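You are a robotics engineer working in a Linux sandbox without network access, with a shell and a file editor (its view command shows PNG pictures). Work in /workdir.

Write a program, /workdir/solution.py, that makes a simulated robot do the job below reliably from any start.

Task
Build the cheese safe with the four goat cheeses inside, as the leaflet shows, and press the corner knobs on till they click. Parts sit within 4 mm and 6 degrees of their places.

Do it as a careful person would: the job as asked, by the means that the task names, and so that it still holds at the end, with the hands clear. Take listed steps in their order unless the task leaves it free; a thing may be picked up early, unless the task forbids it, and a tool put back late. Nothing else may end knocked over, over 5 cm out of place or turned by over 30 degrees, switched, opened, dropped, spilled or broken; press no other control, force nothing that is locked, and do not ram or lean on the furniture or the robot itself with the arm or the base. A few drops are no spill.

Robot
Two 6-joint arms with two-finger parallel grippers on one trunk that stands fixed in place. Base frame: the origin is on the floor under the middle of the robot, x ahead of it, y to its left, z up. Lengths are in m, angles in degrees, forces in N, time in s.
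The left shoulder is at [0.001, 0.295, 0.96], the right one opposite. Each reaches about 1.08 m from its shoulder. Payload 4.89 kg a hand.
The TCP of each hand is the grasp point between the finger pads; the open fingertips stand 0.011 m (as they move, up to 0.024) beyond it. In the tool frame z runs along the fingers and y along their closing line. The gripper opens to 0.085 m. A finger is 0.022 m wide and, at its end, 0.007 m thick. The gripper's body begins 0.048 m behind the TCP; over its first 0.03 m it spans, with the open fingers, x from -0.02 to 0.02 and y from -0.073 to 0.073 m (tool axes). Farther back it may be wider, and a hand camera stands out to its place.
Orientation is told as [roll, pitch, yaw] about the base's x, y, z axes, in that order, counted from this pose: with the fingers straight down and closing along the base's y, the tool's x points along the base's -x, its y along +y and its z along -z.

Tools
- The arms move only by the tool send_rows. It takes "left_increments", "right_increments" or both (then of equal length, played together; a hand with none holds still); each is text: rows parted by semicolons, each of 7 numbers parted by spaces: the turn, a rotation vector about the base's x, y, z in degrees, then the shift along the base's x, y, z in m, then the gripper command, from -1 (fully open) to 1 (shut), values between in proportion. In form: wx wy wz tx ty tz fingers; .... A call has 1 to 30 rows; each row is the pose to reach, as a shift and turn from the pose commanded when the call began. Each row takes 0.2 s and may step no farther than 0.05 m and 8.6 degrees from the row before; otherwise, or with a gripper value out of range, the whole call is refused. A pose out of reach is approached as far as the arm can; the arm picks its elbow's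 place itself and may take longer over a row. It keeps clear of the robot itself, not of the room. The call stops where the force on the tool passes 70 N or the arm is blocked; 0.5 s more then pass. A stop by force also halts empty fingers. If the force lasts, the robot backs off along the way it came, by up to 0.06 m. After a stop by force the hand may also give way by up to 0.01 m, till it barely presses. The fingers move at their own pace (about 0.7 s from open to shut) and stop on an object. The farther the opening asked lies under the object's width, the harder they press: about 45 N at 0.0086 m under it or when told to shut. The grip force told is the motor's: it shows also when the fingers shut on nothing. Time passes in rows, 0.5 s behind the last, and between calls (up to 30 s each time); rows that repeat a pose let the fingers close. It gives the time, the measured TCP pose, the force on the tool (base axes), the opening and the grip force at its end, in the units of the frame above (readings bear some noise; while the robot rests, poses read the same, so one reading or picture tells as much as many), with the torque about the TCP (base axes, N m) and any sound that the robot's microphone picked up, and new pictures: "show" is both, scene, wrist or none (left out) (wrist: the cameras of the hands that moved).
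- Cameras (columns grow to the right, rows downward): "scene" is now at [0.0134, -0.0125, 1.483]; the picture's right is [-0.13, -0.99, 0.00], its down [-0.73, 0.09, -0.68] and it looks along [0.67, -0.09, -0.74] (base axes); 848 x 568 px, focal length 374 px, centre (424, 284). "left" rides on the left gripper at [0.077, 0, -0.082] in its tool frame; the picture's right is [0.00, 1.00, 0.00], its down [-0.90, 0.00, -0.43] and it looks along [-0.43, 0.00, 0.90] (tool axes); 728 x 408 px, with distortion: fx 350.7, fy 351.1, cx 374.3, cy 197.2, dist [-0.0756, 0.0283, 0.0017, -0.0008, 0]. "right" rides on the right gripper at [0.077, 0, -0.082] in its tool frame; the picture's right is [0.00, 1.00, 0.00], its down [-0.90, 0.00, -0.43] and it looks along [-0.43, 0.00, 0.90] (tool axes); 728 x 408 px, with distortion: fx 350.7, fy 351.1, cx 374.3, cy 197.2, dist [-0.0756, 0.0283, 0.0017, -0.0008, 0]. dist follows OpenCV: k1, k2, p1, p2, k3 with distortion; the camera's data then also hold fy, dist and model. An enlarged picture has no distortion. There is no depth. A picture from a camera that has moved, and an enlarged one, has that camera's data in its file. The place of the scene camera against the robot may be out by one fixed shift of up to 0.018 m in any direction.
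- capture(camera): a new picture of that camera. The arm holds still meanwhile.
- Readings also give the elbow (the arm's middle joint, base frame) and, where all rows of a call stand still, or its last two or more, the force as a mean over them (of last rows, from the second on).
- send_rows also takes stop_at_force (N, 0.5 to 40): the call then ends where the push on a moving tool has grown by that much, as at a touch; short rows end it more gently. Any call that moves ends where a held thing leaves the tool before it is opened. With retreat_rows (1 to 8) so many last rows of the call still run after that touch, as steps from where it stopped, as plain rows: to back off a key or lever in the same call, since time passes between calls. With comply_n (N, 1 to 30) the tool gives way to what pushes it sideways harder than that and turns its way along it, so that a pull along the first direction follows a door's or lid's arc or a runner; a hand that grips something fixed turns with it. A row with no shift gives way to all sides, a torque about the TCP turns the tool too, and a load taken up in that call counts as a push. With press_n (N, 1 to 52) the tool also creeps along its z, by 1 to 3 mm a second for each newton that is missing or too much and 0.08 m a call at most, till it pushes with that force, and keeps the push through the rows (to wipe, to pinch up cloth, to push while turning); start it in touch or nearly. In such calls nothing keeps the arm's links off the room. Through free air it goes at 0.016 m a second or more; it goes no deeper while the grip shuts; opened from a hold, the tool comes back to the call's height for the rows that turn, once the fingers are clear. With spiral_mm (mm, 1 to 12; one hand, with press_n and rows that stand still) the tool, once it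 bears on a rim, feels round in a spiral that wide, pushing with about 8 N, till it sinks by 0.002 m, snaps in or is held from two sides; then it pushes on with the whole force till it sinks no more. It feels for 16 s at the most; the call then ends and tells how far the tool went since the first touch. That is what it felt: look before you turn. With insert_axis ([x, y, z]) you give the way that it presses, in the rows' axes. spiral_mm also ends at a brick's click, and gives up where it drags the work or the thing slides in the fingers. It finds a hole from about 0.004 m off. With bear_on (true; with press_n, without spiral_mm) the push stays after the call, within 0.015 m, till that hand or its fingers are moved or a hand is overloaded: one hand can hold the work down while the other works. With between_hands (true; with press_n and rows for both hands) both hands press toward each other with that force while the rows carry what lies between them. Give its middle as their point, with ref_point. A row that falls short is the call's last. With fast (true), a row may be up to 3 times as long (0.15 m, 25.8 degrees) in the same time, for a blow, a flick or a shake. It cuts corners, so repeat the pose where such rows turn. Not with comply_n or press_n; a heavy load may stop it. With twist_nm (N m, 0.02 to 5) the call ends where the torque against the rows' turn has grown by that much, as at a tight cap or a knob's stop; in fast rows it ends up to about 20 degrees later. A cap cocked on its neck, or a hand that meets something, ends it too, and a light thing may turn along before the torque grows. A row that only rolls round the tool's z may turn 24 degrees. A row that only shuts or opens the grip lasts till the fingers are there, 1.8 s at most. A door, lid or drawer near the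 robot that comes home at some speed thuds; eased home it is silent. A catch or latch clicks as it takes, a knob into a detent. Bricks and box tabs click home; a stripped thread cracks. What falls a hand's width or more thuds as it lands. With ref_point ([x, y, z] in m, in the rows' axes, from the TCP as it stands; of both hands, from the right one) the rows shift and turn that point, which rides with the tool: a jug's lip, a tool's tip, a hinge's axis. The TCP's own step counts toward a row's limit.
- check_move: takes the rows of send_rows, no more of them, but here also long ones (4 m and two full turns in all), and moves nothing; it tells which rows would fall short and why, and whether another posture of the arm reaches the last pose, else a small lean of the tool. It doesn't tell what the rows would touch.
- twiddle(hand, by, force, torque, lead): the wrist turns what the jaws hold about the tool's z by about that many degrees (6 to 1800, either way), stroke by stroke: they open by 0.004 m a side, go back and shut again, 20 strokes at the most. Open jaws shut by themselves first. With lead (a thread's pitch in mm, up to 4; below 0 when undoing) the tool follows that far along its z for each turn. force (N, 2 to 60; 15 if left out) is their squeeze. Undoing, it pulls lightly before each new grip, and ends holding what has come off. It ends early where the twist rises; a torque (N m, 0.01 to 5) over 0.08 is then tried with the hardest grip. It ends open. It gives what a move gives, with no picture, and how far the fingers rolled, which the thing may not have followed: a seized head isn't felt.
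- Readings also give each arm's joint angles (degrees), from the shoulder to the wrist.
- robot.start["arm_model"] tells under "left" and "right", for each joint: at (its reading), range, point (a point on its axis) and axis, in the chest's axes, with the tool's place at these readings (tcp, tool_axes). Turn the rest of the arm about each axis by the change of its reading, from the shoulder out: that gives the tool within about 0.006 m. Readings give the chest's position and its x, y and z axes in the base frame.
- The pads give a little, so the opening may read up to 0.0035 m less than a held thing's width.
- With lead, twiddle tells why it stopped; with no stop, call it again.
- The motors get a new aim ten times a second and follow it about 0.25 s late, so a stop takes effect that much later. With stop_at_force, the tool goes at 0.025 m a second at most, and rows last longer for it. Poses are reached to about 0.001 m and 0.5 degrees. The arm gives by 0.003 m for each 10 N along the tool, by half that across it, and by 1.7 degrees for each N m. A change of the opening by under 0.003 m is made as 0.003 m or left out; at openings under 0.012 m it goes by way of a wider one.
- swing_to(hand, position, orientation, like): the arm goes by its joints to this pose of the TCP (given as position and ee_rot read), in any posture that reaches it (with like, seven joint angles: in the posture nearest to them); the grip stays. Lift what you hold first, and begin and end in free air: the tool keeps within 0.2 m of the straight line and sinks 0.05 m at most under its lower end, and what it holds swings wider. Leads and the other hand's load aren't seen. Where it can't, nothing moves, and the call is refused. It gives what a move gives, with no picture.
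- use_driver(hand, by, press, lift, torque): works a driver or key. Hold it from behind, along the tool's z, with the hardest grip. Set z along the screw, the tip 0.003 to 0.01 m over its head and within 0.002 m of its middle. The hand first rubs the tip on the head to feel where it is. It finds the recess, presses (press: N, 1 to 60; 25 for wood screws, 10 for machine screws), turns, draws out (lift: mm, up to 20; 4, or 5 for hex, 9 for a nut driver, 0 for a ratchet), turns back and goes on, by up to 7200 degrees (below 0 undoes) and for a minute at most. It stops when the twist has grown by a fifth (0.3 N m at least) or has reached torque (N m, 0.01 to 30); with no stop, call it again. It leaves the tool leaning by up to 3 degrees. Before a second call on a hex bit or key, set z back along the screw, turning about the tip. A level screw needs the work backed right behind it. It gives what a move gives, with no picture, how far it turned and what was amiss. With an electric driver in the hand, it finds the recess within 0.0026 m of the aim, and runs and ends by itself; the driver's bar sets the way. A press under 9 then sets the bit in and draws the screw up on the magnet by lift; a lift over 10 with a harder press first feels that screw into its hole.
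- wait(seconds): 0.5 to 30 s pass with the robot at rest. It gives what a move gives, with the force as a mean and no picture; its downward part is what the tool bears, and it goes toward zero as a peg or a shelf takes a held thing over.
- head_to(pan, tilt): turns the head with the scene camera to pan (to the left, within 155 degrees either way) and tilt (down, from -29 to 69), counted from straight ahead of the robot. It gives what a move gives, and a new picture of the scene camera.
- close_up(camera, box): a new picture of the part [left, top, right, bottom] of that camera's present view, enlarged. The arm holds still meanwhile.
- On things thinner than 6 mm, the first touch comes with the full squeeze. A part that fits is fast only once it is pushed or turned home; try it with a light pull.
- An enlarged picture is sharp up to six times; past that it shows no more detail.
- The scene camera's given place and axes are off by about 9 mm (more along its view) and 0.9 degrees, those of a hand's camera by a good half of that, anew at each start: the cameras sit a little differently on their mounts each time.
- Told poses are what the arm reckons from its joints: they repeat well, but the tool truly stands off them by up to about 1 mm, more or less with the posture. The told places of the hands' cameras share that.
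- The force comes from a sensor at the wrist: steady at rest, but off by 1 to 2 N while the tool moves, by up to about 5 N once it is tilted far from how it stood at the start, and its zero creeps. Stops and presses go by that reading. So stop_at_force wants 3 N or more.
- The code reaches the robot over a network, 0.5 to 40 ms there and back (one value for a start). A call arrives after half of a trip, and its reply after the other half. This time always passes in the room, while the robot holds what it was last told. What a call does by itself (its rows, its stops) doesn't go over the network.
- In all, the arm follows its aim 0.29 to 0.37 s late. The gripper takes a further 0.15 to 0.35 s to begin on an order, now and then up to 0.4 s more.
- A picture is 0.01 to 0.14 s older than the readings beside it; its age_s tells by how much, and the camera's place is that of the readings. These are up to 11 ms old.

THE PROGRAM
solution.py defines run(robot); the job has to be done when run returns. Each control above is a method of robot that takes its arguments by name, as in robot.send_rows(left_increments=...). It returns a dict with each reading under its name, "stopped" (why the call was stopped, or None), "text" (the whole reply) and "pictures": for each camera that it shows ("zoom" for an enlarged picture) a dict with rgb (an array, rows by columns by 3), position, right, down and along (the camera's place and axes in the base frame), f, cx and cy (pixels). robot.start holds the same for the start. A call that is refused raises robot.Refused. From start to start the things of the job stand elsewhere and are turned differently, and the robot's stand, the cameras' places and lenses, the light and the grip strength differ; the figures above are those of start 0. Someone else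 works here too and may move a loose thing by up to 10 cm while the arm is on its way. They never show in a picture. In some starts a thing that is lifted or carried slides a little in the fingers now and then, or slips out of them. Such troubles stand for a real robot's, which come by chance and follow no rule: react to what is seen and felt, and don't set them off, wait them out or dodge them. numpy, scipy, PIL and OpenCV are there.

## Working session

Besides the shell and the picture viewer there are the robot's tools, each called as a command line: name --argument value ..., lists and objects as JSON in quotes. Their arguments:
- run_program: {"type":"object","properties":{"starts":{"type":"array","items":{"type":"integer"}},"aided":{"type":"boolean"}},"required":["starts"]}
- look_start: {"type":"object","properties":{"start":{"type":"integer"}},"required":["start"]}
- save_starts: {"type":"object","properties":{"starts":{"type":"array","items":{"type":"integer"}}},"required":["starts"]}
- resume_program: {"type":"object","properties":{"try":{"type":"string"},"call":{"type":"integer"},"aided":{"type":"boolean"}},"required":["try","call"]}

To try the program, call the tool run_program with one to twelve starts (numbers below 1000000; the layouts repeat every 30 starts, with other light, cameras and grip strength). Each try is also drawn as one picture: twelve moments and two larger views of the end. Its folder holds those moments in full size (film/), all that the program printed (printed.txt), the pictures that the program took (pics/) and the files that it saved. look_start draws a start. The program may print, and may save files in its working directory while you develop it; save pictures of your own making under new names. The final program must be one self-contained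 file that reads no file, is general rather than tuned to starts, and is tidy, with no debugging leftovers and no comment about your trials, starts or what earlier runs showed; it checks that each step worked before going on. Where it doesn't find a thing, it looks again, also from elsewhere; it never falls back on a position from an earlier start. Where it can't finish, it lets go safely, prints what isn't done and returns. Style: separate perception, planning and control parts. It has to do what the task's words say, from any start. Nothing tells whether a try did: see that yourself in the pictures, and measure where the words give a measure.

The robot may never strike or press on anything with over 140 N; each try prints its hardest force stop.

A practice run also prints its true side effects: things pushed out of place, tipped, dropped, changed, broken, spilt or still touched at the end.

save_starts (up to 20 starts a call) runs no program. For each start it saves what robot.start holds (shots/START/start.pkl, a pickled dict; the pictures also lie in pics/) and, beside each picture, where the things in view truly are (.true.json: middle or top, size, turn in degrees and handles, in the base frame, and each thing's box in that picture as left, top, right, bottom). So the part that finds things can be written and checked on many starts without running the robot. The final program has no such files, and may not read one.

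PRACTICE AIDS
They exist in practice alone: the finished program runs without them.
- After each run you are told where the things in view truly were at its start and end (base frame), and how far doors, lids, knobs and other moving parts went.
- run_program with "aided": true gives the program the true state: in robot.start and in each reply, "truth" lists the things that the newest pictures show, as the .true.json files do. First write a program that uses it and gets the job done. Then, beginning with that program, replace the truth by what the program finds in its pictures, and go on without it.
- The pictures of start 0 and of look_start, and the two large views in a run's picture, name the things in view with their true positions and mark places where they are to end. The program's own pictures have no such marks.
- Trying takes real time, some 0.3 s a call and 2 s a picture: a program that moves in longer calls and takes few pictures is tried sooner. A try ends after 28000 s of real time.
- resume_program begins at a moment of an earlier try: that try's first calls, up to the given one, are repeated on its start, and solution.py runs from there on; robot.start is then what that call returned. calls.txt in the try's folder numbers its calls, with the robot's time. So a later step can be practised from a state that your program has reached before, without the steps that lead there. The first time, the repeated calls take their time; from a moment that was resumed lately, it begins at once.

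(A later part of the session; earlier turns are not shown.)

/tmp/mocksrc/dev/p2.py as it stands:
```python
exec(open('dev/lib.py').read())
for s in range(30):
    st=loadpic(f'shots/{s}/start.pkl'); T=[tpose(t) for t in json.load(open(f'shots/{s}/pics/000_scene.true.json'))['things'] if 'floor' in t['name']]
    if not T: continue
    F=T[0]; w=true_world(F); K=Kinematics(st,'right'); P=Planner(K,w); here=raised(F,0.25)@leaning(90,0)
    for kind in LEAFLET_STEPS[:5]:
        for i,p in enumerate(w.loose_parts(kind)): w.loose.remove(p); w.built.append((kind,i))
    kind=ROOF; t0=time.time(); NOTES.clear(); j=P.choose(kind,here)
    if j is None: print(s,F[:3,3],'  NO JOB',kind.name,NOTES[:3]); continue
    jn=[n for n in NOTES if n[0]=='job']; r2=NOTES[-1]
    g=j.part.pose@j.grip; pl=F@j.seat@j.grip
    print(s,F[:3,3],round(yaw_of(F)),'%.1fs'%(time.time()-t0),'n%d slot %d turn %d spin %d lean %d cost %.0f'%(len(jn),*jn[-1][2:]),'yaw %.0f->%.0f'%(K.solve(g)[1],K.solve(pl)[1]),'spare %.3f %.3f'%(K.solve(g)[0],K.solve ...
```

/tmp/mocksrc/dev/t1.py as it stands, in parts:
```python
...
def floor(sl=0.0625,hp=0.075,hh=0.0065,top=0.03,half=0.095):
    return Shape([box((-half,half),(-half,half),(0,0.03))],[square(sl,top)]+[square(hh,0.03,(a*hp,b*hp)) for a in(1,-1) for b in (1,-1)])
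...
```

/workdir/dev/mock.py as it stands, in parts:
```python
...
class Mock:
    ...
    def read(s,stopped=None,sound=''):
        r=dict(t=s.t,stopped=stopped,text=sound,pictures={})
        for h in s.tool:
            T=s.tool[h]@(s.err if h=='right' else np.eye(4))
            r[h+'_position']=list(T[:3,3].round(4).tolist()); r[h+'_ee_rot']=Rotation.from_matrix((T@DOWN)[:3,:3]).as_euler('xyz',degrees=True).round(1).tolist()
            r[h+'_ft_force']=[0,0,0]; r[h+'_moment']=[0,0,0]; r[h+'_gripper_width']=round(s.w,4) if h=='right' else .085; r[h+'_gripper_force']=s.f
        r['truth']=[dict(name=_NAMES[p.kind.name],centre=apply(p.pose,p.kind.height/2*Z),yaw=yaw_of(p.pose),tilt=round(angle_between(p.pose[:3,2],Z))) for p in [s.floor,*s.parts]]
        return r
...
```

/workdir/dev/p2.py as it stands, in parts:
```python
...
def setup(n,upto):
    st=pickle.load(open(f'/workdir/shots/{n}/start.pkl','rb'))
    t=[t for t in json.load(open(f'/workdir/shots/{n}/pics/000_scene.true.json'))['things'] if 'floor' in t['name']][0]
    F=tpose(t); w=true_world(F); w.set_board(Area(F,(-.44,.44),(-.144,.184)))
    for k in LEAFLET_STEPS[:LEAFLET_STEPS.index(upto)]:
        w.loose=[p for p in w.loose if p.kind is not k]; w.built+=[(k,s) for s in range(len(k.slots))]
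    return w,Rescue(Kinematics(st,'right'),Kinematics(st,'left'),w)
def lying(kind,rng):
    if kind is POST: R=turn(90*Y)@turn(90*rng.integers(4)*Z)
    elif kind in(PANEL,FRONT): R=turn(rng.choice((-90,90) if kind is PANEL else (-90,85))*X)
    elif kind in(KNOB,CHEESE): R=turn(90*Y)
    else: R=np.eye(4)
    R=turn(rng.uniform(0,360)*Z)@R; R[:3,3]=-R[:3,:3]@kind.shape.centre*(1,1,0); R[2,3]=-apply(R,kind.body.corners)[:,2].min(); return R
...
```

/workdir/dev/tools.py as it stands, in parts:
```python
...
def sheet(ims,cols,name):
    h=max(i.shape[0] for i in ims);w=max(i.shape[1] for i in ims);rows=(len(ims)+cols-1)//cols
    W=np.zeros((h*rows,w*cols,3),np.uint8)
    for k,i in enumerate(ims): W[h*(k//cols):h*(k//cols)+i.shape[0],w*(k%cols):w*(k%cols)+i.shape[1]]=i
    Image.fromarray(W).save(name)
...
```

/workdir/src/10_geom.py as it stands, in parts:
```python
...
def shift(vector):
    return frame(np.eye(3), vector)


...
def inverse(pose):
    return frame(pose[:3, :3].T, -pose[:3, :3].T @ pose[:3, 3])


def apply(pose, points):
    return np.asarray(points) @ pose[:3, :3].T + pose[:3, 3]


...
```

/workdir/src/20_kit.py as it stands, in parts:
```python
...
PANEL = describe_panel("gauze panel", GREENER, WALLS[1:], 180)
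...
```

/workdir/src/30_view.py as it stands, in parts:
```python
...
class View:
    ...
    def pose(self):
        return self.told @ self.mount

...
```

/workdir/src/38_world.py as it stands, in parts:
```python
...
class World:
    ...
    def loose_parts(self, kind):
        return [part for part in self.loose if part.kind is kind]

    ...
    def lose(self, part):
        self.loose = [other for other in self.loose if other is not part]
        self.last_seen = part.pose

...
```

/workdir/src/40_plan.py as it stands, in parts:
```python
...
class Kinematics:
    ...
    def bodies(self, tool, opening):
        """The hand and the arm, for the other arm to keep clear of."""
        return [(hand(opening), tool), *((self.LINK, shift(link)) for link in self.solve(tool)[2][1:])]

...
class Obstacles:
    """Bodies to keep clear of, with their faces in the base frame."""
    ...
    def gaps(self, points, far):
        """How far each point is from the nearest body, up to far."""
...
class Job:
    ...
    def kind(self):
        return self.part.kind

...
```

```bash
cd /workdir; cat dev/mock.py dev/p2.py dev/data.py dev/lib.py dev/show.sh; cat dev/x_scoop.py
```

```text
"""A crude offline stand-in for the robot (flat rendering, no dynamics), to shake out logic errors."""
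import sys,os,glob,json,pickle
exec(''.join(open(f).read() for f in sorted(glob.glob('/workdir/src/*.py')))+open('/workdir/dev/harness.py').read()+"\n_RESUME=''\n")
LAYOUT={RACK:[(-.3,.105,0)],CHEESE:[(u,-.105,0) for u in(.15,.23,.31,.39)],POST:[(u,v,0) for u in(.145,.2) for v in(-.035,.025)],PANEL:[(u,-.061,90) for u in(-.418,-.362,-.306)],FRONT:[(-.25,-.061,90)],ROOF:[(.34,.05,0)],KNOB:[(u,v,0) for u in(-.14,-.195) for v in(-.107,-.047)]}
COL={FLOOR:(215,150,70),RACK:(215,180,120),CHEESE:(225,225,210),POST:(220,185,110),PANEL:(50,110,85),FRONT:(150,40,35),ROOF:(220,190,115),KNOB:(70,38,25)}
DARK=(60,35,25)
def painted(k):
    out=[(s,COL[k]) for s in k.shape.solids]
    if k is ROOF: out=[out[0]]+[(s,DARK) for s,c in out[1:]]
    if k is FRONT: out[-2]=(out[-2][0],(220,215,190)); out[-1]=(out[-1][0],(200,160,60))
    for i,m in enumerate(m for m in k.shape.marks if len(m)>2): out.append((Solid(np.vstack([m+[0,0,1e-4],m-[0,0,1e-3]])),(50,55,60) if k is FLOOR and i==0 else DARK))
    return out
PAINT={k:painted(k) for k in COL}
class Mock:
    class Refused(Exception): pass
    def __init__(s,n,events=()):
        s.st=st=pickle.load(open(f'/workdir/shots/{n}/start.pkl','rb')); s.rng=np.random.default_rng(n); s.events=list(events); s.n=0
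        t=[t for t in json.load(open(f'/workdir/shots/{n}/pics/000_scene.true.json'))['things'] if 'floor' in t['name']][0]
        s.F=F=shift([*t['centre'][:2],0.742])@turn(t['yaw']*Z); s.floor=Part(FLOOR,F)
        s.parts=[Part(k,F@shift([u,v,0])@turn(a*Z)) for k,L in LAYOUT.items() for u,v,a in L]
        s.static=[(box((-.6,.6),(-.27,.32),(-.05,-.012)),(200,140,70),F@shift([0,.1,0])),(box((-.44,.445),(-.146,.184),(-.012,0)),(125,128,135),F)]
        s.static+=[(so,DARK,p.pose) for p in s.parts if p.kind.stand for so in p.kind.stand.solids]
        s.tool={h:frame(Rotation.from_euler('xyz',st[h+'_ee_rot'],degrees=True).as_matrix(),st[h+'_position'])@DOWN for h in('left','right')}
        s.w=0.085; s.f=0; s.held=None; s.t=0; s.err=np.eye(4); s.clicked=set()
        s.cam=inverse(s.tool['right'])@View(st['pictures']['right']).told; s.cam[:3,3]=CAMERA_PLACE
        s.mount=shift(s.rng.normal(0,.003,3))@turn(s.rng.normal(0,.3,3)); s.smount=shift(s.rng.normal(0,.005,3))@turn(s.rng.normal(0,.5,3))
        s.start={**st,**s.read()}; s.rays={}
    def read(s,stopped=None,sound=''):
        r=dict(t=s.t,stopped=stopped,text=sound,pictures={})
        for h in s.tool:
            T=s.tool[h]@(s.err if h=='right' else np.eye(4))
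            r[h+'_position']=list(T[:3,3].round(4).tolist()); r[h+'_ee_rot']=Rotation.from_matrix((T@DOWN)[:3,:3]).as_euler('xyz',degrees=True).round(1).tolist()
            r[h+'_ft_force']=[0,0,0]; r[h+'_moment']=[0,0,0]; r[h+'_gripper_width']=round(s.w,4) if h=='right' else .085; r[h+'_gripper_force']=s.f
        r['truth']=[dict(name=_NAMES[p.kind.name],centre=apply(p.pose,p.kind.height/2*Z),yaw=yaw_of(p.pose),tilt=round(angle_between(p.pose[:3,2],Z))) for p in [s.floor,*s.parts]]
        return r
    def render(s,pic,told,mount,extra):
        v=View({**pic,'position':told[:3,3],'right':told[:3,0],'down':told[:3,1],'along':told[:3,2]},mount); W,H=v.size
        if W not in s.rays:
            xy=(np.dstack(np.meshgrid(np.arange(W),np.arange(H)))-v.middle)/v.focal
            if v.distortion is not None: xy=cv2.undistortPoints(xy.reshape(-1,1,2),np.eye(3),np.array(v.distortion,float)).reshape(H,W,2)
            s.rays[W]=np.dstack([xy,np.ones((H,W))]).astype(np.float32)
        R=s.rays[W]; im=np.zeros((H,W,3),np.float32)+(110,60,50); dep=np.full((H,W),9.,np.float32)
        for so,col,T in s.static+[(so,c,p.pose) for p in [s.floor,*s.parts] for so,c in PAINT[p.kind]]+extra:
            L=inverse(v.pose)@T; c=apply(L,so.corners)
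            if c[:,2].max()<0.01: continue
            if c[:,2].min()<0.02: x0,y0,x1,y1=0,0,W,H
            else: px=v.pixels(c); m=3+0.04*np.ptp(px,axis=0).max(); x0,y0=np.maximum(px.min(0)-m,0).astype(int); x1,y1=np.minimum(px.max(0)+m,(W,H)).astype(int)
            if x1<=x0 or y1<=y0: continue
            n=(so.planes[:,:3]@L[:3,:3].T).astype(np.float32); d=(so.planes[:,3]-n@L[:3,3]).astype(np.float32)
            rate=R[y0:y1,x0:x1]@n.T; rate[np.abs(rate)<1e-9]=1e-9; t=-d/rate
            en=np.where(rate<0,t,-1); k=en.argmax(-1); en=en.max(-1); hit=(en<np.where(rate>0,t,9).min(-1))&(en>0)&(en<dep[y0:y1,x0:x1])
            sh=0.68+0.32*(so.planes[:,:3]@T[:3,:3].T)@unit(np.array([-.45,.2,.87]))
            dep[y0:y1,x0:x1][hit]=en[hit]; im[y0:y1,x0:x1][hit]=sh[k[hit]][:,None]*col
        im=cv2.GaussianBlur(im,(0,0),0.8)+s.rng.normal(0,1.5,im.shape)
        return {**pic,'rgb':im.clip(0,255).astype(np.uint8),'position':told[:3,3],'right':told[:3,0],'down':told[:3,1],'along':told[:3,2]}
    def tick(s):
        s.n+=1
        for e in list(s.events):
            if e(s): s.events.remove(e)
    def capture(s,camera):
        s.tick(); pic=s.st['pictures'][camera]; T=s.tool['right']@s.err
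        p=s.render(pic,View(pic).told,s.smount,[]) if camera=='scene' else s.render(pic,T@s.cam,s.mount,[(so,(30,30,30),T) for so in fingers(round(s.w,3)).solids[1:3]+fingers(round(s.w,3)).solids[5:7]]+[(so,(30,30,30) if i%2==0 else (130,130,130),T@shift((0,np.sign(so.centre[1])*(s.w-.085)/2,fingertip(s.w)-fingertip(.085)))) for i,so in enumerate(open_pads().solids)])
        return dict(stopped=None,text='',pictures={camera:p},truth=s.read()['truth'])
    def head_to(s,pan,tilt): return s.capture('scene')
    def wait(s,seconds): return s.read()
    def support(s,p):
        """The height at which the part comes to rest where it is, and the slot's pose if it's over one."""
        k=p.kind
        for sl in k.slots:
            for a in np.arange(0,360,k.symmetry) if k.symmetry else [yaw_of(inverse(s.floor.pose@sl)@p.pose)]:
                S=s.floor.pose@sl@turn(a*Z); low=k.body.corners[k.body.corners[:,2]<1e-4]
                miss=np.linalg.norm((apply(S,low)-apply(p.pose,low))[:,:2],axis=1).max()
                if miss<0.0018 or (not k.travel and miss<0.01): return S[2,3],(S if k.travel else None)
                if miss<0.01: return S[2,3]+k.travel,None
        inside=np.abs(apply(inverse(s.floor.pose),p.pose[:3,3])[:2]).max()<0.095
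        return 0.742+(max(0.03,*[q.pose[2,3]-.742+.01 for q in s.parts if q.kind in(RACK,ROOF) and q is not p and distance(q.pose,s.floor.pose)<.16]+[0]) if inside else 0),None
    def send_rows(s,left_increments=None,right_increments=None,**kw):
        s.tick(); h='left' if left_increments else 'right'; rows=np.array([[float(x) for x in r.split()] for r in (left_increments or right_increments).split(';')])
        A=prev=s.tool[h]; assert len(rows)<=30 and np.abs(rows[:,6]).max()<=1; stopped=None; sound=''
        for r in rows:
            B=displaced(A,r[:3],r[3:6]); a,d=difference(prev,B)
            if np.linalg.norm(a)>8.6 or np.linalg.norm(d)>0.05: raise s.Refused('row too long')
            prev=B
        s.t+=0.2*len(rows)+0.7
        if h=='left': s.tool[h]=B; return s.read()
        if np.abs(rows[:,:6]).max()>1e-4: s.err=shift(s.rng.normal(0,.0002,3))@turn(s.rng.normal(0,.1,3))
        want=(1-rows[-1,6])/2*.085
        if s.held and want>s.held[0].kind.hold.width+.001: s.drop()
        for r in rows:
            B=displaced(A,r[:3],r[3:6]); T=B@s.err
            if s.held:
                p,G=s.held; old=p.pose; p.pose=T@inverse(G); z,S=s.support(p); sinking=p.pose[2,3]<old[2,3]-0.001 and np.linalg.norm((p.pose-old)[:2,3])<0.004
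                if p.kind is KNOB and S is not None and id(p) not in s.clicked and sinking and p.pose[2,3]<z+0.003:
                    if kw.get('stop_at_force',70)<15: z+=0.003
                    else: s.clicked.add(id(p)); sound='heard: snap'
                if p.pose[2,3]<z-0.0005 and sinking:
                    B=raised(B,z-p.pose[2,3]); p.pose=raised(p.pose,z-p.pose[2,3]); stopped='stopped: the force on the tool changed'
            s.tool[h]=B; T=B@s.err
            pts=apply(T,hand(round(max(s.w,want),3)).skin)
            for q in [s.floor,*s.parts]:
                if not(s.held and q is s.held[0]) and q.kind.body.gap(apply(inverse(q.pose),pts)).min()<-0.001: print('MOCK: hand touches',q.kind.name,'call',s.n)
            if stopped: break
        if not s.held and want<0.001 and kw.get('stop_at_force',0)>30:
            tip=apply(s.tool[h],fingertip(0.)*Z)
            for p in s.parts:
                if p.kind is KNOB and np.linalg.norm((tip-p.pose[:3,3])[:2])<0.008 and tip[2]<p.pose[2,3]+.023:
                    p.pose[2,3]=0.742+ROOF_TOP; s.tool[h]=raised(s.tool[h],p.pose[2,3]+.023-tip[2]); stopped='stopped: force'
                    if id(p) not in s.clicked: s.clicked.add(id(p)); sound='heard: snap'
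            return s.read(stopped,sound)
        if not s.held:
            s.w=want; s.f=0 if want>0.001 else 45
            for p in s.parts:
                c=apply(inverse(T)@p.pose,p.kind.hold.height*Z)
                if want<p.kind.hold.width and np.linalg.norm(c)<0.027 and abs(c[1])<0.012:
                    p.pose=shift(-c[1]*T[:3,1])@p.pose; s.held=(p,inverse(p.pose)@T); s.w=p.kind.hold.width; s.f=6 if want else 45
        return s.read(stopped,sound)
    def drop(s):
        p=s.held[0]; s.held=None; z,S=s.support(p); hz=p.pose[2,3]
        p.pose=levelled(p.pose) if S is None else S.copy(); p.pose[2,3]=hz if p.kind is KNOB and S is not None and id(p) not in s.clicked and hz<z+.011 else z
    def report(s):
        bad=[]
        for p in s.parts:
            d=min(distance(p.pose,s.floor.pose@sl) for sl in p.kind.slots)
            if d>0.003: bad.append((p.kind.name,round(d,3)))
        print('MOCK RESULT',bad or 'all in place','clicks',len(s.clicked))
if __name__=='__main__':
    os.makedirs('/tmp/mock/'+sys.argv[1],exist_ok=True); os.chdir('/tmp/mock/'+sys.argv[1]); ev=[]
    if len(sys.argv)>2: exec(open('/workdir/dev/events.py').read()); ev=eval(sys.argv[2])
    m=Mock(int(sys.argv[1]),ev); run(m); m.report()
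"""Offline test of the rescue planning on made-up fallen parts."""
exec(open('/workdir/dev/data.py').read())
def setup(n,upto):
    st=pickle.load(open(f'/workdir/shots/{n}/start.pkl','rb'))
    t=[t for t in json.load(open(f'/workdir/shots/{n}/pics/000_scene.true.json'))['things'] if 'floor' in t['name']][0]
    F=tpose(t); w=true_world(F); w.set_board(Area(F,(-.44,.44),(-.144,.184)))
    for k in LEAFLET_STEPS[:LEAFLET_STEPS.index(upto)]:
        w.loose=[p for p in w.loose if p.kind is not k]; w.built+=[(k,s) for s in range(len(k.slots))]
    return w,Rescue(Kinematics(st,'right'),Kinematics(st,'left'),w)
def lying(kind,rng):
    if kind is POST: R=turn(90*Y)@turn(90*rng.integers(4)*Z)
    elif kind in(PANEL,FRONT): R=turn(rng.choice((-90,90) if kind is PANEL else (-90,85))*X)
    elif kind in(KNOB,CHEESE): R=turn(90*Y)
    else: R=np.eye(4)
    R=turn(rng.uniform(0,360)*Z)@R; R[:3,3]=-R[:3,:3]@kind.shape.centre*(1,1,0); R[2,3]=-apply(R,kind.body.corners)[:,2].min(); return R
if __name__=='__main__':
  rng=np.random.default_rng(int(sys.argv[2])); kind={k.name[:4]:k for k in LEAFLET_STEPS}[sys.argv[1]]
  for it in range(int(sys.argv[3])):
    n=rng.integers(30); w,pl=setup(n,kind); ps=w.loose_parts(kind); p=ps[rng.integers(len(ps))]; w.lose(p)
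    for _ in range(1000):
        c=p.pose[:3,3]+rng.uniform(.2,1)*(w.floor[:3,3]-p.pose[:3,3])+rng.normal(0,.07,3)*(1,1,0); pose=shift(c)@lying(kind,rng); uv=apply(inverse(w.floor),c)
        if Obstacles(w.bodies()).gaps(apply(pose,kind.body.skin),.01).min()>0.0005 and -.13<uv[1]<.15 and abs(uv[0])<.42: break
    part=Part(kind,pose,(1,)); w.loose.append(part); NOTES.clear(); t=time.time(); here=shift(c+.3*Z)@DOWN
    job=pl.choose([part],here); how='usual'
    if job is None: job=pl.catch(part,pose); how='catch'
    if job is None:
        d=pl.drag(part); how='drag' if d else 'NONE'
        if d: how+=' %s'%apply(inverse(w.floor),kind.shape.middle(d[1]))[:2]; part.pose=d[1]; job=pl.catch(part,d[1])
    s=''
    if job is not None and how!='usual':
        T=job.approach()[2]; lifted=raised(T,pl.lift(part,T@inverse(job.grip))); s='lean %.0f skew %.0f grip tilt %.0f lift %.3f'%(lean_of(T),job.skew,lean_of(job.grip),lifted[2,3]-T[2,3])
        if kind.stand:
            mp,take=pl.meeting(job); r=pl.carry_route(job,lifted,mp@job.grip); s+=' route %s meet %s'%(r and len(r.rows),np.round(NOTES[-1][1:5],3))
            right=pl.kinematics.bodies(mp@job.grip,kind.hold.width); part.pose=mp
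            r=pl.helper.route(shift((.35,.55,1.2))@DOWN,backed_off(mp@take,.07),hand(wide_opening(kind)).skin,pl.obstacles(extra=right)); s+=' left %s'%(r and len(r.rows))
            lj=Job(part,take); sh=pl.showing(lj,mp@take); r=len(sh) and pl.helper.carry_route(lj,mp@take,sh[0]); s+=' show %d %s'%(len(sh),r and len(r.rows))
            if len(sh):
                part.pose=sh[0]@inverse(take); w.helper=pl.helper.kinematics.bodies(sh[0],kind.hold.width); s+=' retake %s'%(pl.choose([part],here) is not None)
                s+=' view %s'%[pl.viewpoint(part.middle,yaw_of(w.floor)+h,15,pl.obstacles(),.2) is not None for h in(10,110)]
        else:
            rest=pl.rest(job); r=pl.carry_route(job,lifted,raised(rest@job.grip,pl.lift(part,rest))); s+=' rest %s tilt %.0f lean %.0f route %s'%(apply(inverse(w.floor),rest[:3,3]),tilt_of(rest),lean_of(rest@job.grip),r and len(r.rows))
    print(n,uv[:2].round(3),how,s,'t %.1f'%(time.time()-t),flush=True)
exec(open('/workdir/dev/lib.py').read())
def wview(p,M=np.eye(4)):
    p=loadpic(p)
    T=p['tool'] if 'tool' in p else frame(Rotation.from_euler('xyz',p['rot'],degrees=True).as_matrix(),p['tcp'])@DOWN
    v=View(p,M,[(fingers(round(p.get('width',0.085),3)),T)]); v.tool=T; v.truth=p.get('truth'); return v
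def floor_of(tr): return tpose([t for t in tr if 'floor' in t['name']][0])
def load006(s):
    vs=[wview(f'/workdir/runs/006_start{s}/{n}.pkl') for n in('s0','s1','s2')]
    F=floor_of(sum([v.truth for v in vs],[]))
    def posed(v): return F@shift(v[:3])@turn(v[3:6])
    def mounted(v): return shift(v[6:9])@turn(v[9:])
    def sample(v,r):
        for w in vs: w.mount=mounted(v)
        return [EdgeSamples(w,FLOOR.shape,posed(v),(),r) for w in vs]
    v,q,l=adjust(sample,lambda v,g:g.predicted(posed(v),g.view.told@mounted(v)),(.0007,.0007,.0005,.2,.2,.3,.006,.006,.006,.7,.7,.7),(0.02,0.012,0.005,0.002,0.001))
    for w in vs: w.mount=mounted(v)
    near={n:wview(f'/workdir/runs/006_start{s}/{n}.pkl',mounted(v)) for n in('post','pan','knob','rack','ch1','ch2','ch3','ch4')}
    return levelled(posed(v)),vs,near
def load008(s):
    R,c=records(f'008_start{s}'); st=c[12]
    return st['floor'],[recview(R,n,st['mount']) for n in(4,6,8,10,12)],R,c
SURVEYS=[os.path.basename(p) for p in sorted(glob.glob('/workdir/runs/0*_start*')) if os.path.basename(p)[:3] in('008','010','011') or os.path.basename(p) in('009_start304','009_start306')]
def survey_views(run):
    """Raw wrist views of a recorded survey (mount = identity), the true floor, and the records."""
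    R,c=records(run); n=5 if run[:3] in('008','009') else 9
    idx=[i for i,e in enumerate(R) if e[0]=='capture' and e[1]['camera']=='right'][:n]
    tr=sum([R[i][2].get('truth') or [] for i in idx],[])
    return [recview(R,i) for i in idx],floor_of(tr),R
def true_mount(vs,F):
    def posed(v): return F@shift(v[:3])@turn(v[3:6])
    def mounted(v): return shift(v[6:9])@turn(v[9:])
    def sample(v,r):
        for w in vs: w.mount=mounted(v)
        return [EdgeSamples(w,FLOOR.shape,posed(v),(),r) for w in vs]
    v,q,l=adjust(sample,lambda v,g:g.predicted(posed(v),g.view.told@mounted(v)),(.0007,.0007,.00001,.2,.2,.4,.006,.006,.006,.7,.7,.7),(0.02,0.012,0.005,0.002,0.001))
    for w in vs: w.mount=mounted(v)
    return mounted(v),posed(v),q
def aligned(run):
    F,M=pickle.load(open('/workdir/dev/aligned.pkl','rb'))[run]; vs=survey_views(run)[0]
    for v,m in zip(vs,M): v.mount=m
    return vs,F
import glob as _g
exec(''.join(open(f).read() for f in sorted(_g.glob('/workdir/src/*.py'))+['/workdir/dev/tools.py']))
import json
NAMES={'rack':'drying rack','cheese':'goat cheese','post':'grooved post','gauze panel':'gauze panel','front panel':'front panel','roof':'safe roof','knob':'corner knob','floor':'cheese safe floor'}
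def tpose(t): return shift([*t['centre'][:2],0.742])@turn(t['yaw']*Z)
LAYOUT={RACK:[(-.3,.105,0)],CHEESE:[(u,-.105,0) for u in(.15,.23,.31,.39)],POST:[(u,v,0) for u in(.145,.2) for v in(-.035,.025)],PANEL:[(u,-.061,90) for u in(-.418,-.362,-.306)],FRONT:[(-.25,-.061,90)],ROOF:[(.34,.05,0)],KNOB:[(u,v,0) for u in(-.14,-.195) for v in(-.107,-.047)]}
def true_world(F):
    w=World(Area(F,(-.55,.55),(-.146,.184)))
    for k,L in LAYOUT.items():
        for u,v,a in L:
            p=F@shift([u,v,0])@turn(a*Z); w.loose.append(Part(k,p))
            if k.stand: w.stands.append(Part(k,p))
    return w
#!/bin/bash
# show.sh run from to : compact log
sed -E 's/stopped in row ([0-9]+) \(right hand\): the force on the tool changed.{0,40}/FS\1/; s/stopped in row ([0-9]+) \(right hand\): /STOP\1 /; s/; the commanded pose is now the//; s/np.float64//g; s/send_rows //; s/\{.stop_at_force.: ([0-9]+)\}/f\1/; s/ M \[[^]]*\]//' /workdir/runs/$1/log.txt | grep -v -E "facings|capture$" | awk -v a=$2 -v b=$3 '{if (match($0,/^   #[0-9]+/)) n=substr($0,5,RLENGTH-4)+0; if (n>=a && n<=b) print}' | cut -c1-${4:-190}

def _flat(near):
    t=min((t for t in _S.truth if 'panel' in t['name']),key=lambda t:np.linalg.norm(np.array(t['centre'])-near)); print('   panel',t['centre'],t['yaw'],t['tilt']); return t
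def _say(tag,a): print(tag,a.reading('position'),a.reading('ee_rot'),'w',a.width,a.reading('gripper_force'),'F',a.reading('ft_force'),a.reading('moment'),a.reading('joint angles'),(a.readings['stopped'] or '')[:70])
def _build(self):
    self.survey(); arm,world=self.arm,self.world; F=world.floor
    Arm(self.robot,'left').move(shift((0.3,0.62,1.2))@DOWN)
    world.set_board(Area(world.board.pose,(-.44,.445),world.board.ys)); world.floor=F
    C=shift((0.715,-0.008,0.742))@turn(-46*Z)
    T=backed_off(C@shift(.0055*Z)@DOWN,fingertip(.06))
    self.travel(raised(T,.04),.06,self.planner.obstacles()); arm.look()
    arm.play(raised(T,.008)); arm.push_down(T,4); _say('down',arm)
    goal=shift(-0.15*F[:3,0]-.01*F[:3,1])@arm.aim@turn(-4*Z)
    arm.play(*steps(arm.aim,goal,.008),press_n=5); _say('slid',arm); arm.play(raised(arm.aim,.06)); arm.look(); t=_flat(goal[:3,3])
    print('uv',apply(inverse(F),t['centre']))
    C=shift([*t['centre'][:2],.742])@turn(t['yaw']*Z)
    tilt=55; w=.04
    # frame at the lower pad's tip edge
    best=None
    for spin in(90,-90):
        R=C@shift((-.0693+.009,0,-.0053))@turn(-tilt*Y)
        T=R@shift((w/2,0,0))@turn(spin*Z)@DOWN; T=backed_off(T,fingertip(w))
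        gaps=self.planner.clearance(np.array([T,backed_off(T,.01),raised(backed_off(T,.02),.03)]),hand(w).skin,self.planner.obstacles()); print(spin,gaps,self.kinematics.solve(T)[:2])
        if best is None or gaps.sum()>best[0]: best=(gaps.sum(),T,R)
    _,T,R=best; out=shift(-.02*C[:3,0])@T
    self.travel(raised(out,.04),w,self.planner.obstacles()); arm.look()
    arm.play(raised(out,.005)); print('gap',arm.push_down(out,3)); arm.play(raised(arm.aim,.001)); _say('on table',arm)
    arm.play(shift(.02*C[:3,0])@arm.aim,stop_at_force=3); _say('in',arm); arm.look(); _flat(T[:3,3])
    down=-R[:3,0]
    for ww in(.032,.024,.017):
        step=arm.opening-ww; arm.opening=ww; arm.play(shift(down*step/2)@arm.aim); _say('closing',arm)
    arm.look(); _flat(T[:3,3])
    arm.set_opening(0.); _say('shut',arm); arm.look(); _flat(T[:3,3])
    for k in range(4):
        arm.play(*steps(arm.aim,shift(.025*Z+.003*(k+1)*C[:3,0])@arm.aim,.006)); _say('up',arm); arm.look(); _flat(T[:3,3])
    arm.play(raised(arm.aim,.12)); arm.play(displaced(arm.aim,tilt*C[:3,1],(0,0,0))); _say('upright',arm); arm.look(); _flat(arm.pose[:3,3]-.07*Z)
Builder.build=_build
```

```bash
cd /workdir; export OMP_NUM_THREADS=1 OPENBLAS_NUM_THREADS=1; (timeout 500 python dev/p2.py gauz 1 10 > /tmp/g.txt 2>&1 &) ; timeout 500 python dev/p2.py knob 1 10; cat /tmp/g.txt; cat dev/tools.py | head -80
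```

```text
14 [-0.111 -0.127] catch lean 30 skew 0 grip tilt 60 lift 0.012 rest [-0.17    0.066   0.0083] tilt 10 lean 50 route 14 t 2.4
1 [ 0.125 -0.107] catch lean 15 skew 0 grip tilt 90 lift 0.012 rest [ 0.31   -0.054   0.0052] tilt 30 lean 60 route 19 t 1.0
27 [-0.186  0.086] catch lean 15 skew 0 grip tilt 75 lift 0.012 rest [-0.2     0.096   0.0067] tilt 30 lean 45 route 11 t 0.6
10 [-0.083 -0.125] NONE  t 0.3
17 [-0.11  -0.021] NONE  t 0.3
6 [-0.047 -0.117] NONE  t 0.3
20 [-0.126 -0.084] NONE  t 0.3
23 [0.114 0.056] NONE  t 0.3
5 [-0.12  -0.016] NONE  t 0.3
21 [-0.142 -0.017] NONE  t 0.3
14 [-0.164  0.131] NONE  t 2.2
19 [-0.223  0.122] drag [-0.3957  0.1021] lean 55 skew -35 grip tilt 90 lift 0.082 route 17 meet [41.544  0.02  60.    90.   ] left 16 show 34 4 retake True view [True, True] t 1.4
1 [-0.191  0.03 ] NONE  t 1.1
import pickle,glob,sys,time,os
from PIL import Image
np.set_printoptions(precision=4,suppress=True,linewidth=200)
def loadpic(p): return pickle.load(open(p,'rb'))
def overlay(view,bodies,name=None,scale=2,others=(),crop=None):
    im=cv2.resize(view.rgb.astype(np.uint8),None,fx=scale,fy=scale,interpolation=cv2.INTER_CUBIC)
    for sh,T in bodies:
        e=EdgeSamples(view,sh,T,others,0.001,count=600)
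        if not len(e.points): continue
        m,t=e.match(np.zeros(len(e.points)),max(1,0.0004/e.pixel))
        for o,mm,tt in zip(e.origins,m,t):
            c=(0,255,0) if tt>0.12 and abs(mm)<max(1,0.0004/e.pixel) else (255,0,255)
            cv2.circle(im,tuple(np.round(((o+0.5)*scale-0.5)*16).astype(int)),12,c,-1,cv2.LINE_AA,4)
    if crop: im=im[crop[1]*scale:crop[3]*scale,crop[0]*scale:crop[2]*scale]
    if name: Image.fromarray(im).save(name)
    return im
def sheet(ims,cols,name):
    h=max(i.shape[0] for i in ims);w=max(i.shape[1] for i in ims);rows=(len(ims)+cols-1)//cols
    W=np.zeros((h*rows,w*cols,3),np.uint8)
    for k,i in enumerate(ims): W[h*(k//cols):h*(k//cols)+i.shape[0],w*(k%cols):w*(k%cols)+i.shape[1]]=i
    Image.fromarray(W).save(name)
def backproject(view,px,z):
    xy=(np.array(px,float)-view.middle)/view.focal
    if view.distortion is not None:
        xy=cv2.undistortPoints(xy.reshape(-1,1,2),np.eye(3),np.array(view.distortion)).reshape(xy.shape)
    d=np.concatenate([xy,np.ones(xy.shape[:-1]+(1,))],-1)@view.pose[:3,:3].T
    o=view.pose[:3,3]
    return o+d*((z-o[2])/d[...,2:])
def rectify(view,T,xr,yr,res):
    xs=np.arange(*xr,res);ys=np.arange(*yr,res)[::-1]
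    P=np.dstack([*np.meshgrid(xs,ys),np.zeros((len(ys),len(xs)))])
    return cv2.remap(view.rgb,view.project(apply(T,P)).astype(np.float32),None,cv2.INTER_CUBIC).clip(0,255).astype(np.uint8)
def escore(sh,T,views,others=(),wmm=0.25):
    tot=[]
    for v in views:
        e=EdgeSamples(v,sh,T,others,0.001,count=600)
        if len(e.points)<5: continue
        m,t=e.match(np.zeros(len(e.points)),max(0.6,wmm*1e-3/e.pixel)); tot.append(t.mean())
    return np.mean(tot)
def tune(fn,par,items,spread,steps=(0.0006,0.0003,0.00015),keys=None,others=()):
    """items: list of (pose, views)"""
    par=dict(par); items=[list(i) for i in items]
    for st in steps:
        for rep in range(2):
            sh=fn(**par)
            for it in items: it[0]=fit_shape(sh,it[0],it[1],spread,others,reaches=(0.002,0.001)).pose
            for k in keys or par:
                c=[par[k]+d*st for d in(-2,-1,0,1,2)]
                sc=[]
                for x in c:
                    try: s=fn(**{**par,k:x}); sc.append(np.mean([escore(s,T,V,others,max(0.2,st*700)) for T,V in items]))
                    except Exception as ex: sc.append(0)
                par[k]=c[int(np.argmax(sc))]
    return {k:round(float(v),5) for k,v in par.items()},[i[0] for i in items]
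NOTES=[]
def note(*a): NOTES.append(a)
def records(run):
    f=open(f'/workdir/runs/{run}/rec.pkl','rb'); out=[]; cps={}
    while True:
        try: e=pickle.load(f)
        except EOFError: break
        if e[0]=='checkpoint': cps[e[1]]=e[2]
        else: out.append(e)
    return out,cps
def told(r,h='right'): return frame(Rotation.from_euler('xyz',r[h+'_ee_rot'],degrees=True).as_matrix(),r[h+'_position'])@DOWN
def recview(R,n,mount=np.eye(4),cam='right'):
    p=dict(R[n][2]['pictures'][cam]); p['rgb']=cv2.imdecode(p['rgb'],1)
    r=[e[2] for e in R[:n+1] if 'right_position' in e[2]][-1]
    if cam!='scene': p['position']=apply(told(r),CAMERA_PLACE)
    v=View(p,mount,[(fingers(round(r['right_gripper_width'],3)),told(r))] if cam!='scene' else ()); v.tool=told(r); v.truth=R[n][2].get('truth'); return v
```

View /workdir/start0/pics/000_scene.png

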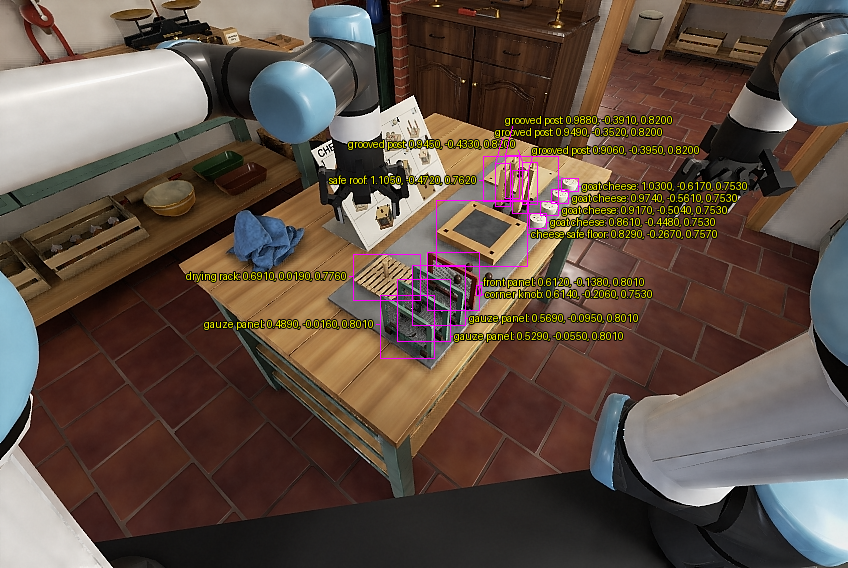

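```bash
cd /workdir; sleep 20; cat /tmp/g.txt; cat > /tmp/d1.py <<'E'
import sys; sys.argv=['x']; __name__='m'
exec(open('/workdir/dev/p2.py').read())
rng=np.random.default_rng(1); kind=PANEL; ims=[]
def top(w,extra):
    im=np.full((260,620,3),255,np.uint8)
    def P(p): q=apply(inverse(w.floor),p); return np.c_[310+q[:,0]*600,140-q[:,1]*600].astype(np.int32)
    cv2.rectangle(im,(310-264,140-110),(310+264,140+86),(0,0,0))
    for (sh,T),c in [(b,(120,120,120)) for b in w.bodies()]+extra:
        for so in sh.solids: cv2.polylines(im,[cv2.convexHull(P(apply(T,so.corners)))],True,c)
    return im
for it in range(10):
    n=rng.integers(30); w,pl=setup(n,kind); ps=w.loose_parts(kind); p=ps[rng.integers(len(ps))]; w.lose(p)
    for _ in range(1000):
        c=p.pose[:3,3]+rng.uniform(.2,1)*(w.floor[:3,3]-p.pose[:3,3])+rng.normal(0,.07,3)*(1,1,0); pose=shift(c)@lying(kind,rng); uv=apply(inverse(w.floor),c)
        if Obstacles(w.bodies()).gaps(apply(pose,kind.body.skin),.01).min()>0.0005 and -.13<uv[1]<.15 and abs(uv[0])<.42: break
    ims.append(top(w,[((kind.body,pose),(255,0,0))]))
sheet(ims,2,'/workdir/view/a.png')
E
python /tmp/d1.py
```

```text
14 [-0.164  0.131] NONE  t 2.2
19 [-0.223  0.122] drag [-0.3957  0.1021] lean 55 skew -35 grip tilt 90 lift 0.082 route 17 meet [41.544  0.02  60.    90.   ] left 16 show 34 4 retake True view [True, True] t 1.4
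1 [-0.191  0.03 ] NONE  t 1.1
10 [-0.195  0.053] drag [-0.3957  0.0786] lean 55 skew -35 grip tilt 90 lift 0.082 route 23 meet [29.914  0.02  80.    70.   ] left 12 show 34 2 retake True view [True, True] t 1.8
28 [-0.272  0.092] drag [-0.4065  0.091 ] lean 55 skew -35 grip tilt 0 lift 0.068 route 12 meet [ 4.645  0.02   0.    75.   ] left 14 show 15 1 retake True view [True, True] t 1.1
15 [ 0.178 -0.117] catch lean 55 skew -35 grip tilt 90 lift 0.082 route 15 meet [41.385  0.02  60.    90.   ] left 18 show 34 4 retake True view [True, True] t 1.2
0 [-0.208  0.072] NONE  t 1.0
1 [-0.189  0.062] NONE  t 1.0
23 [-0.181  0.067] NONE  t 1.0
28 [-0.17   0.062] NONE  t 1.0
```

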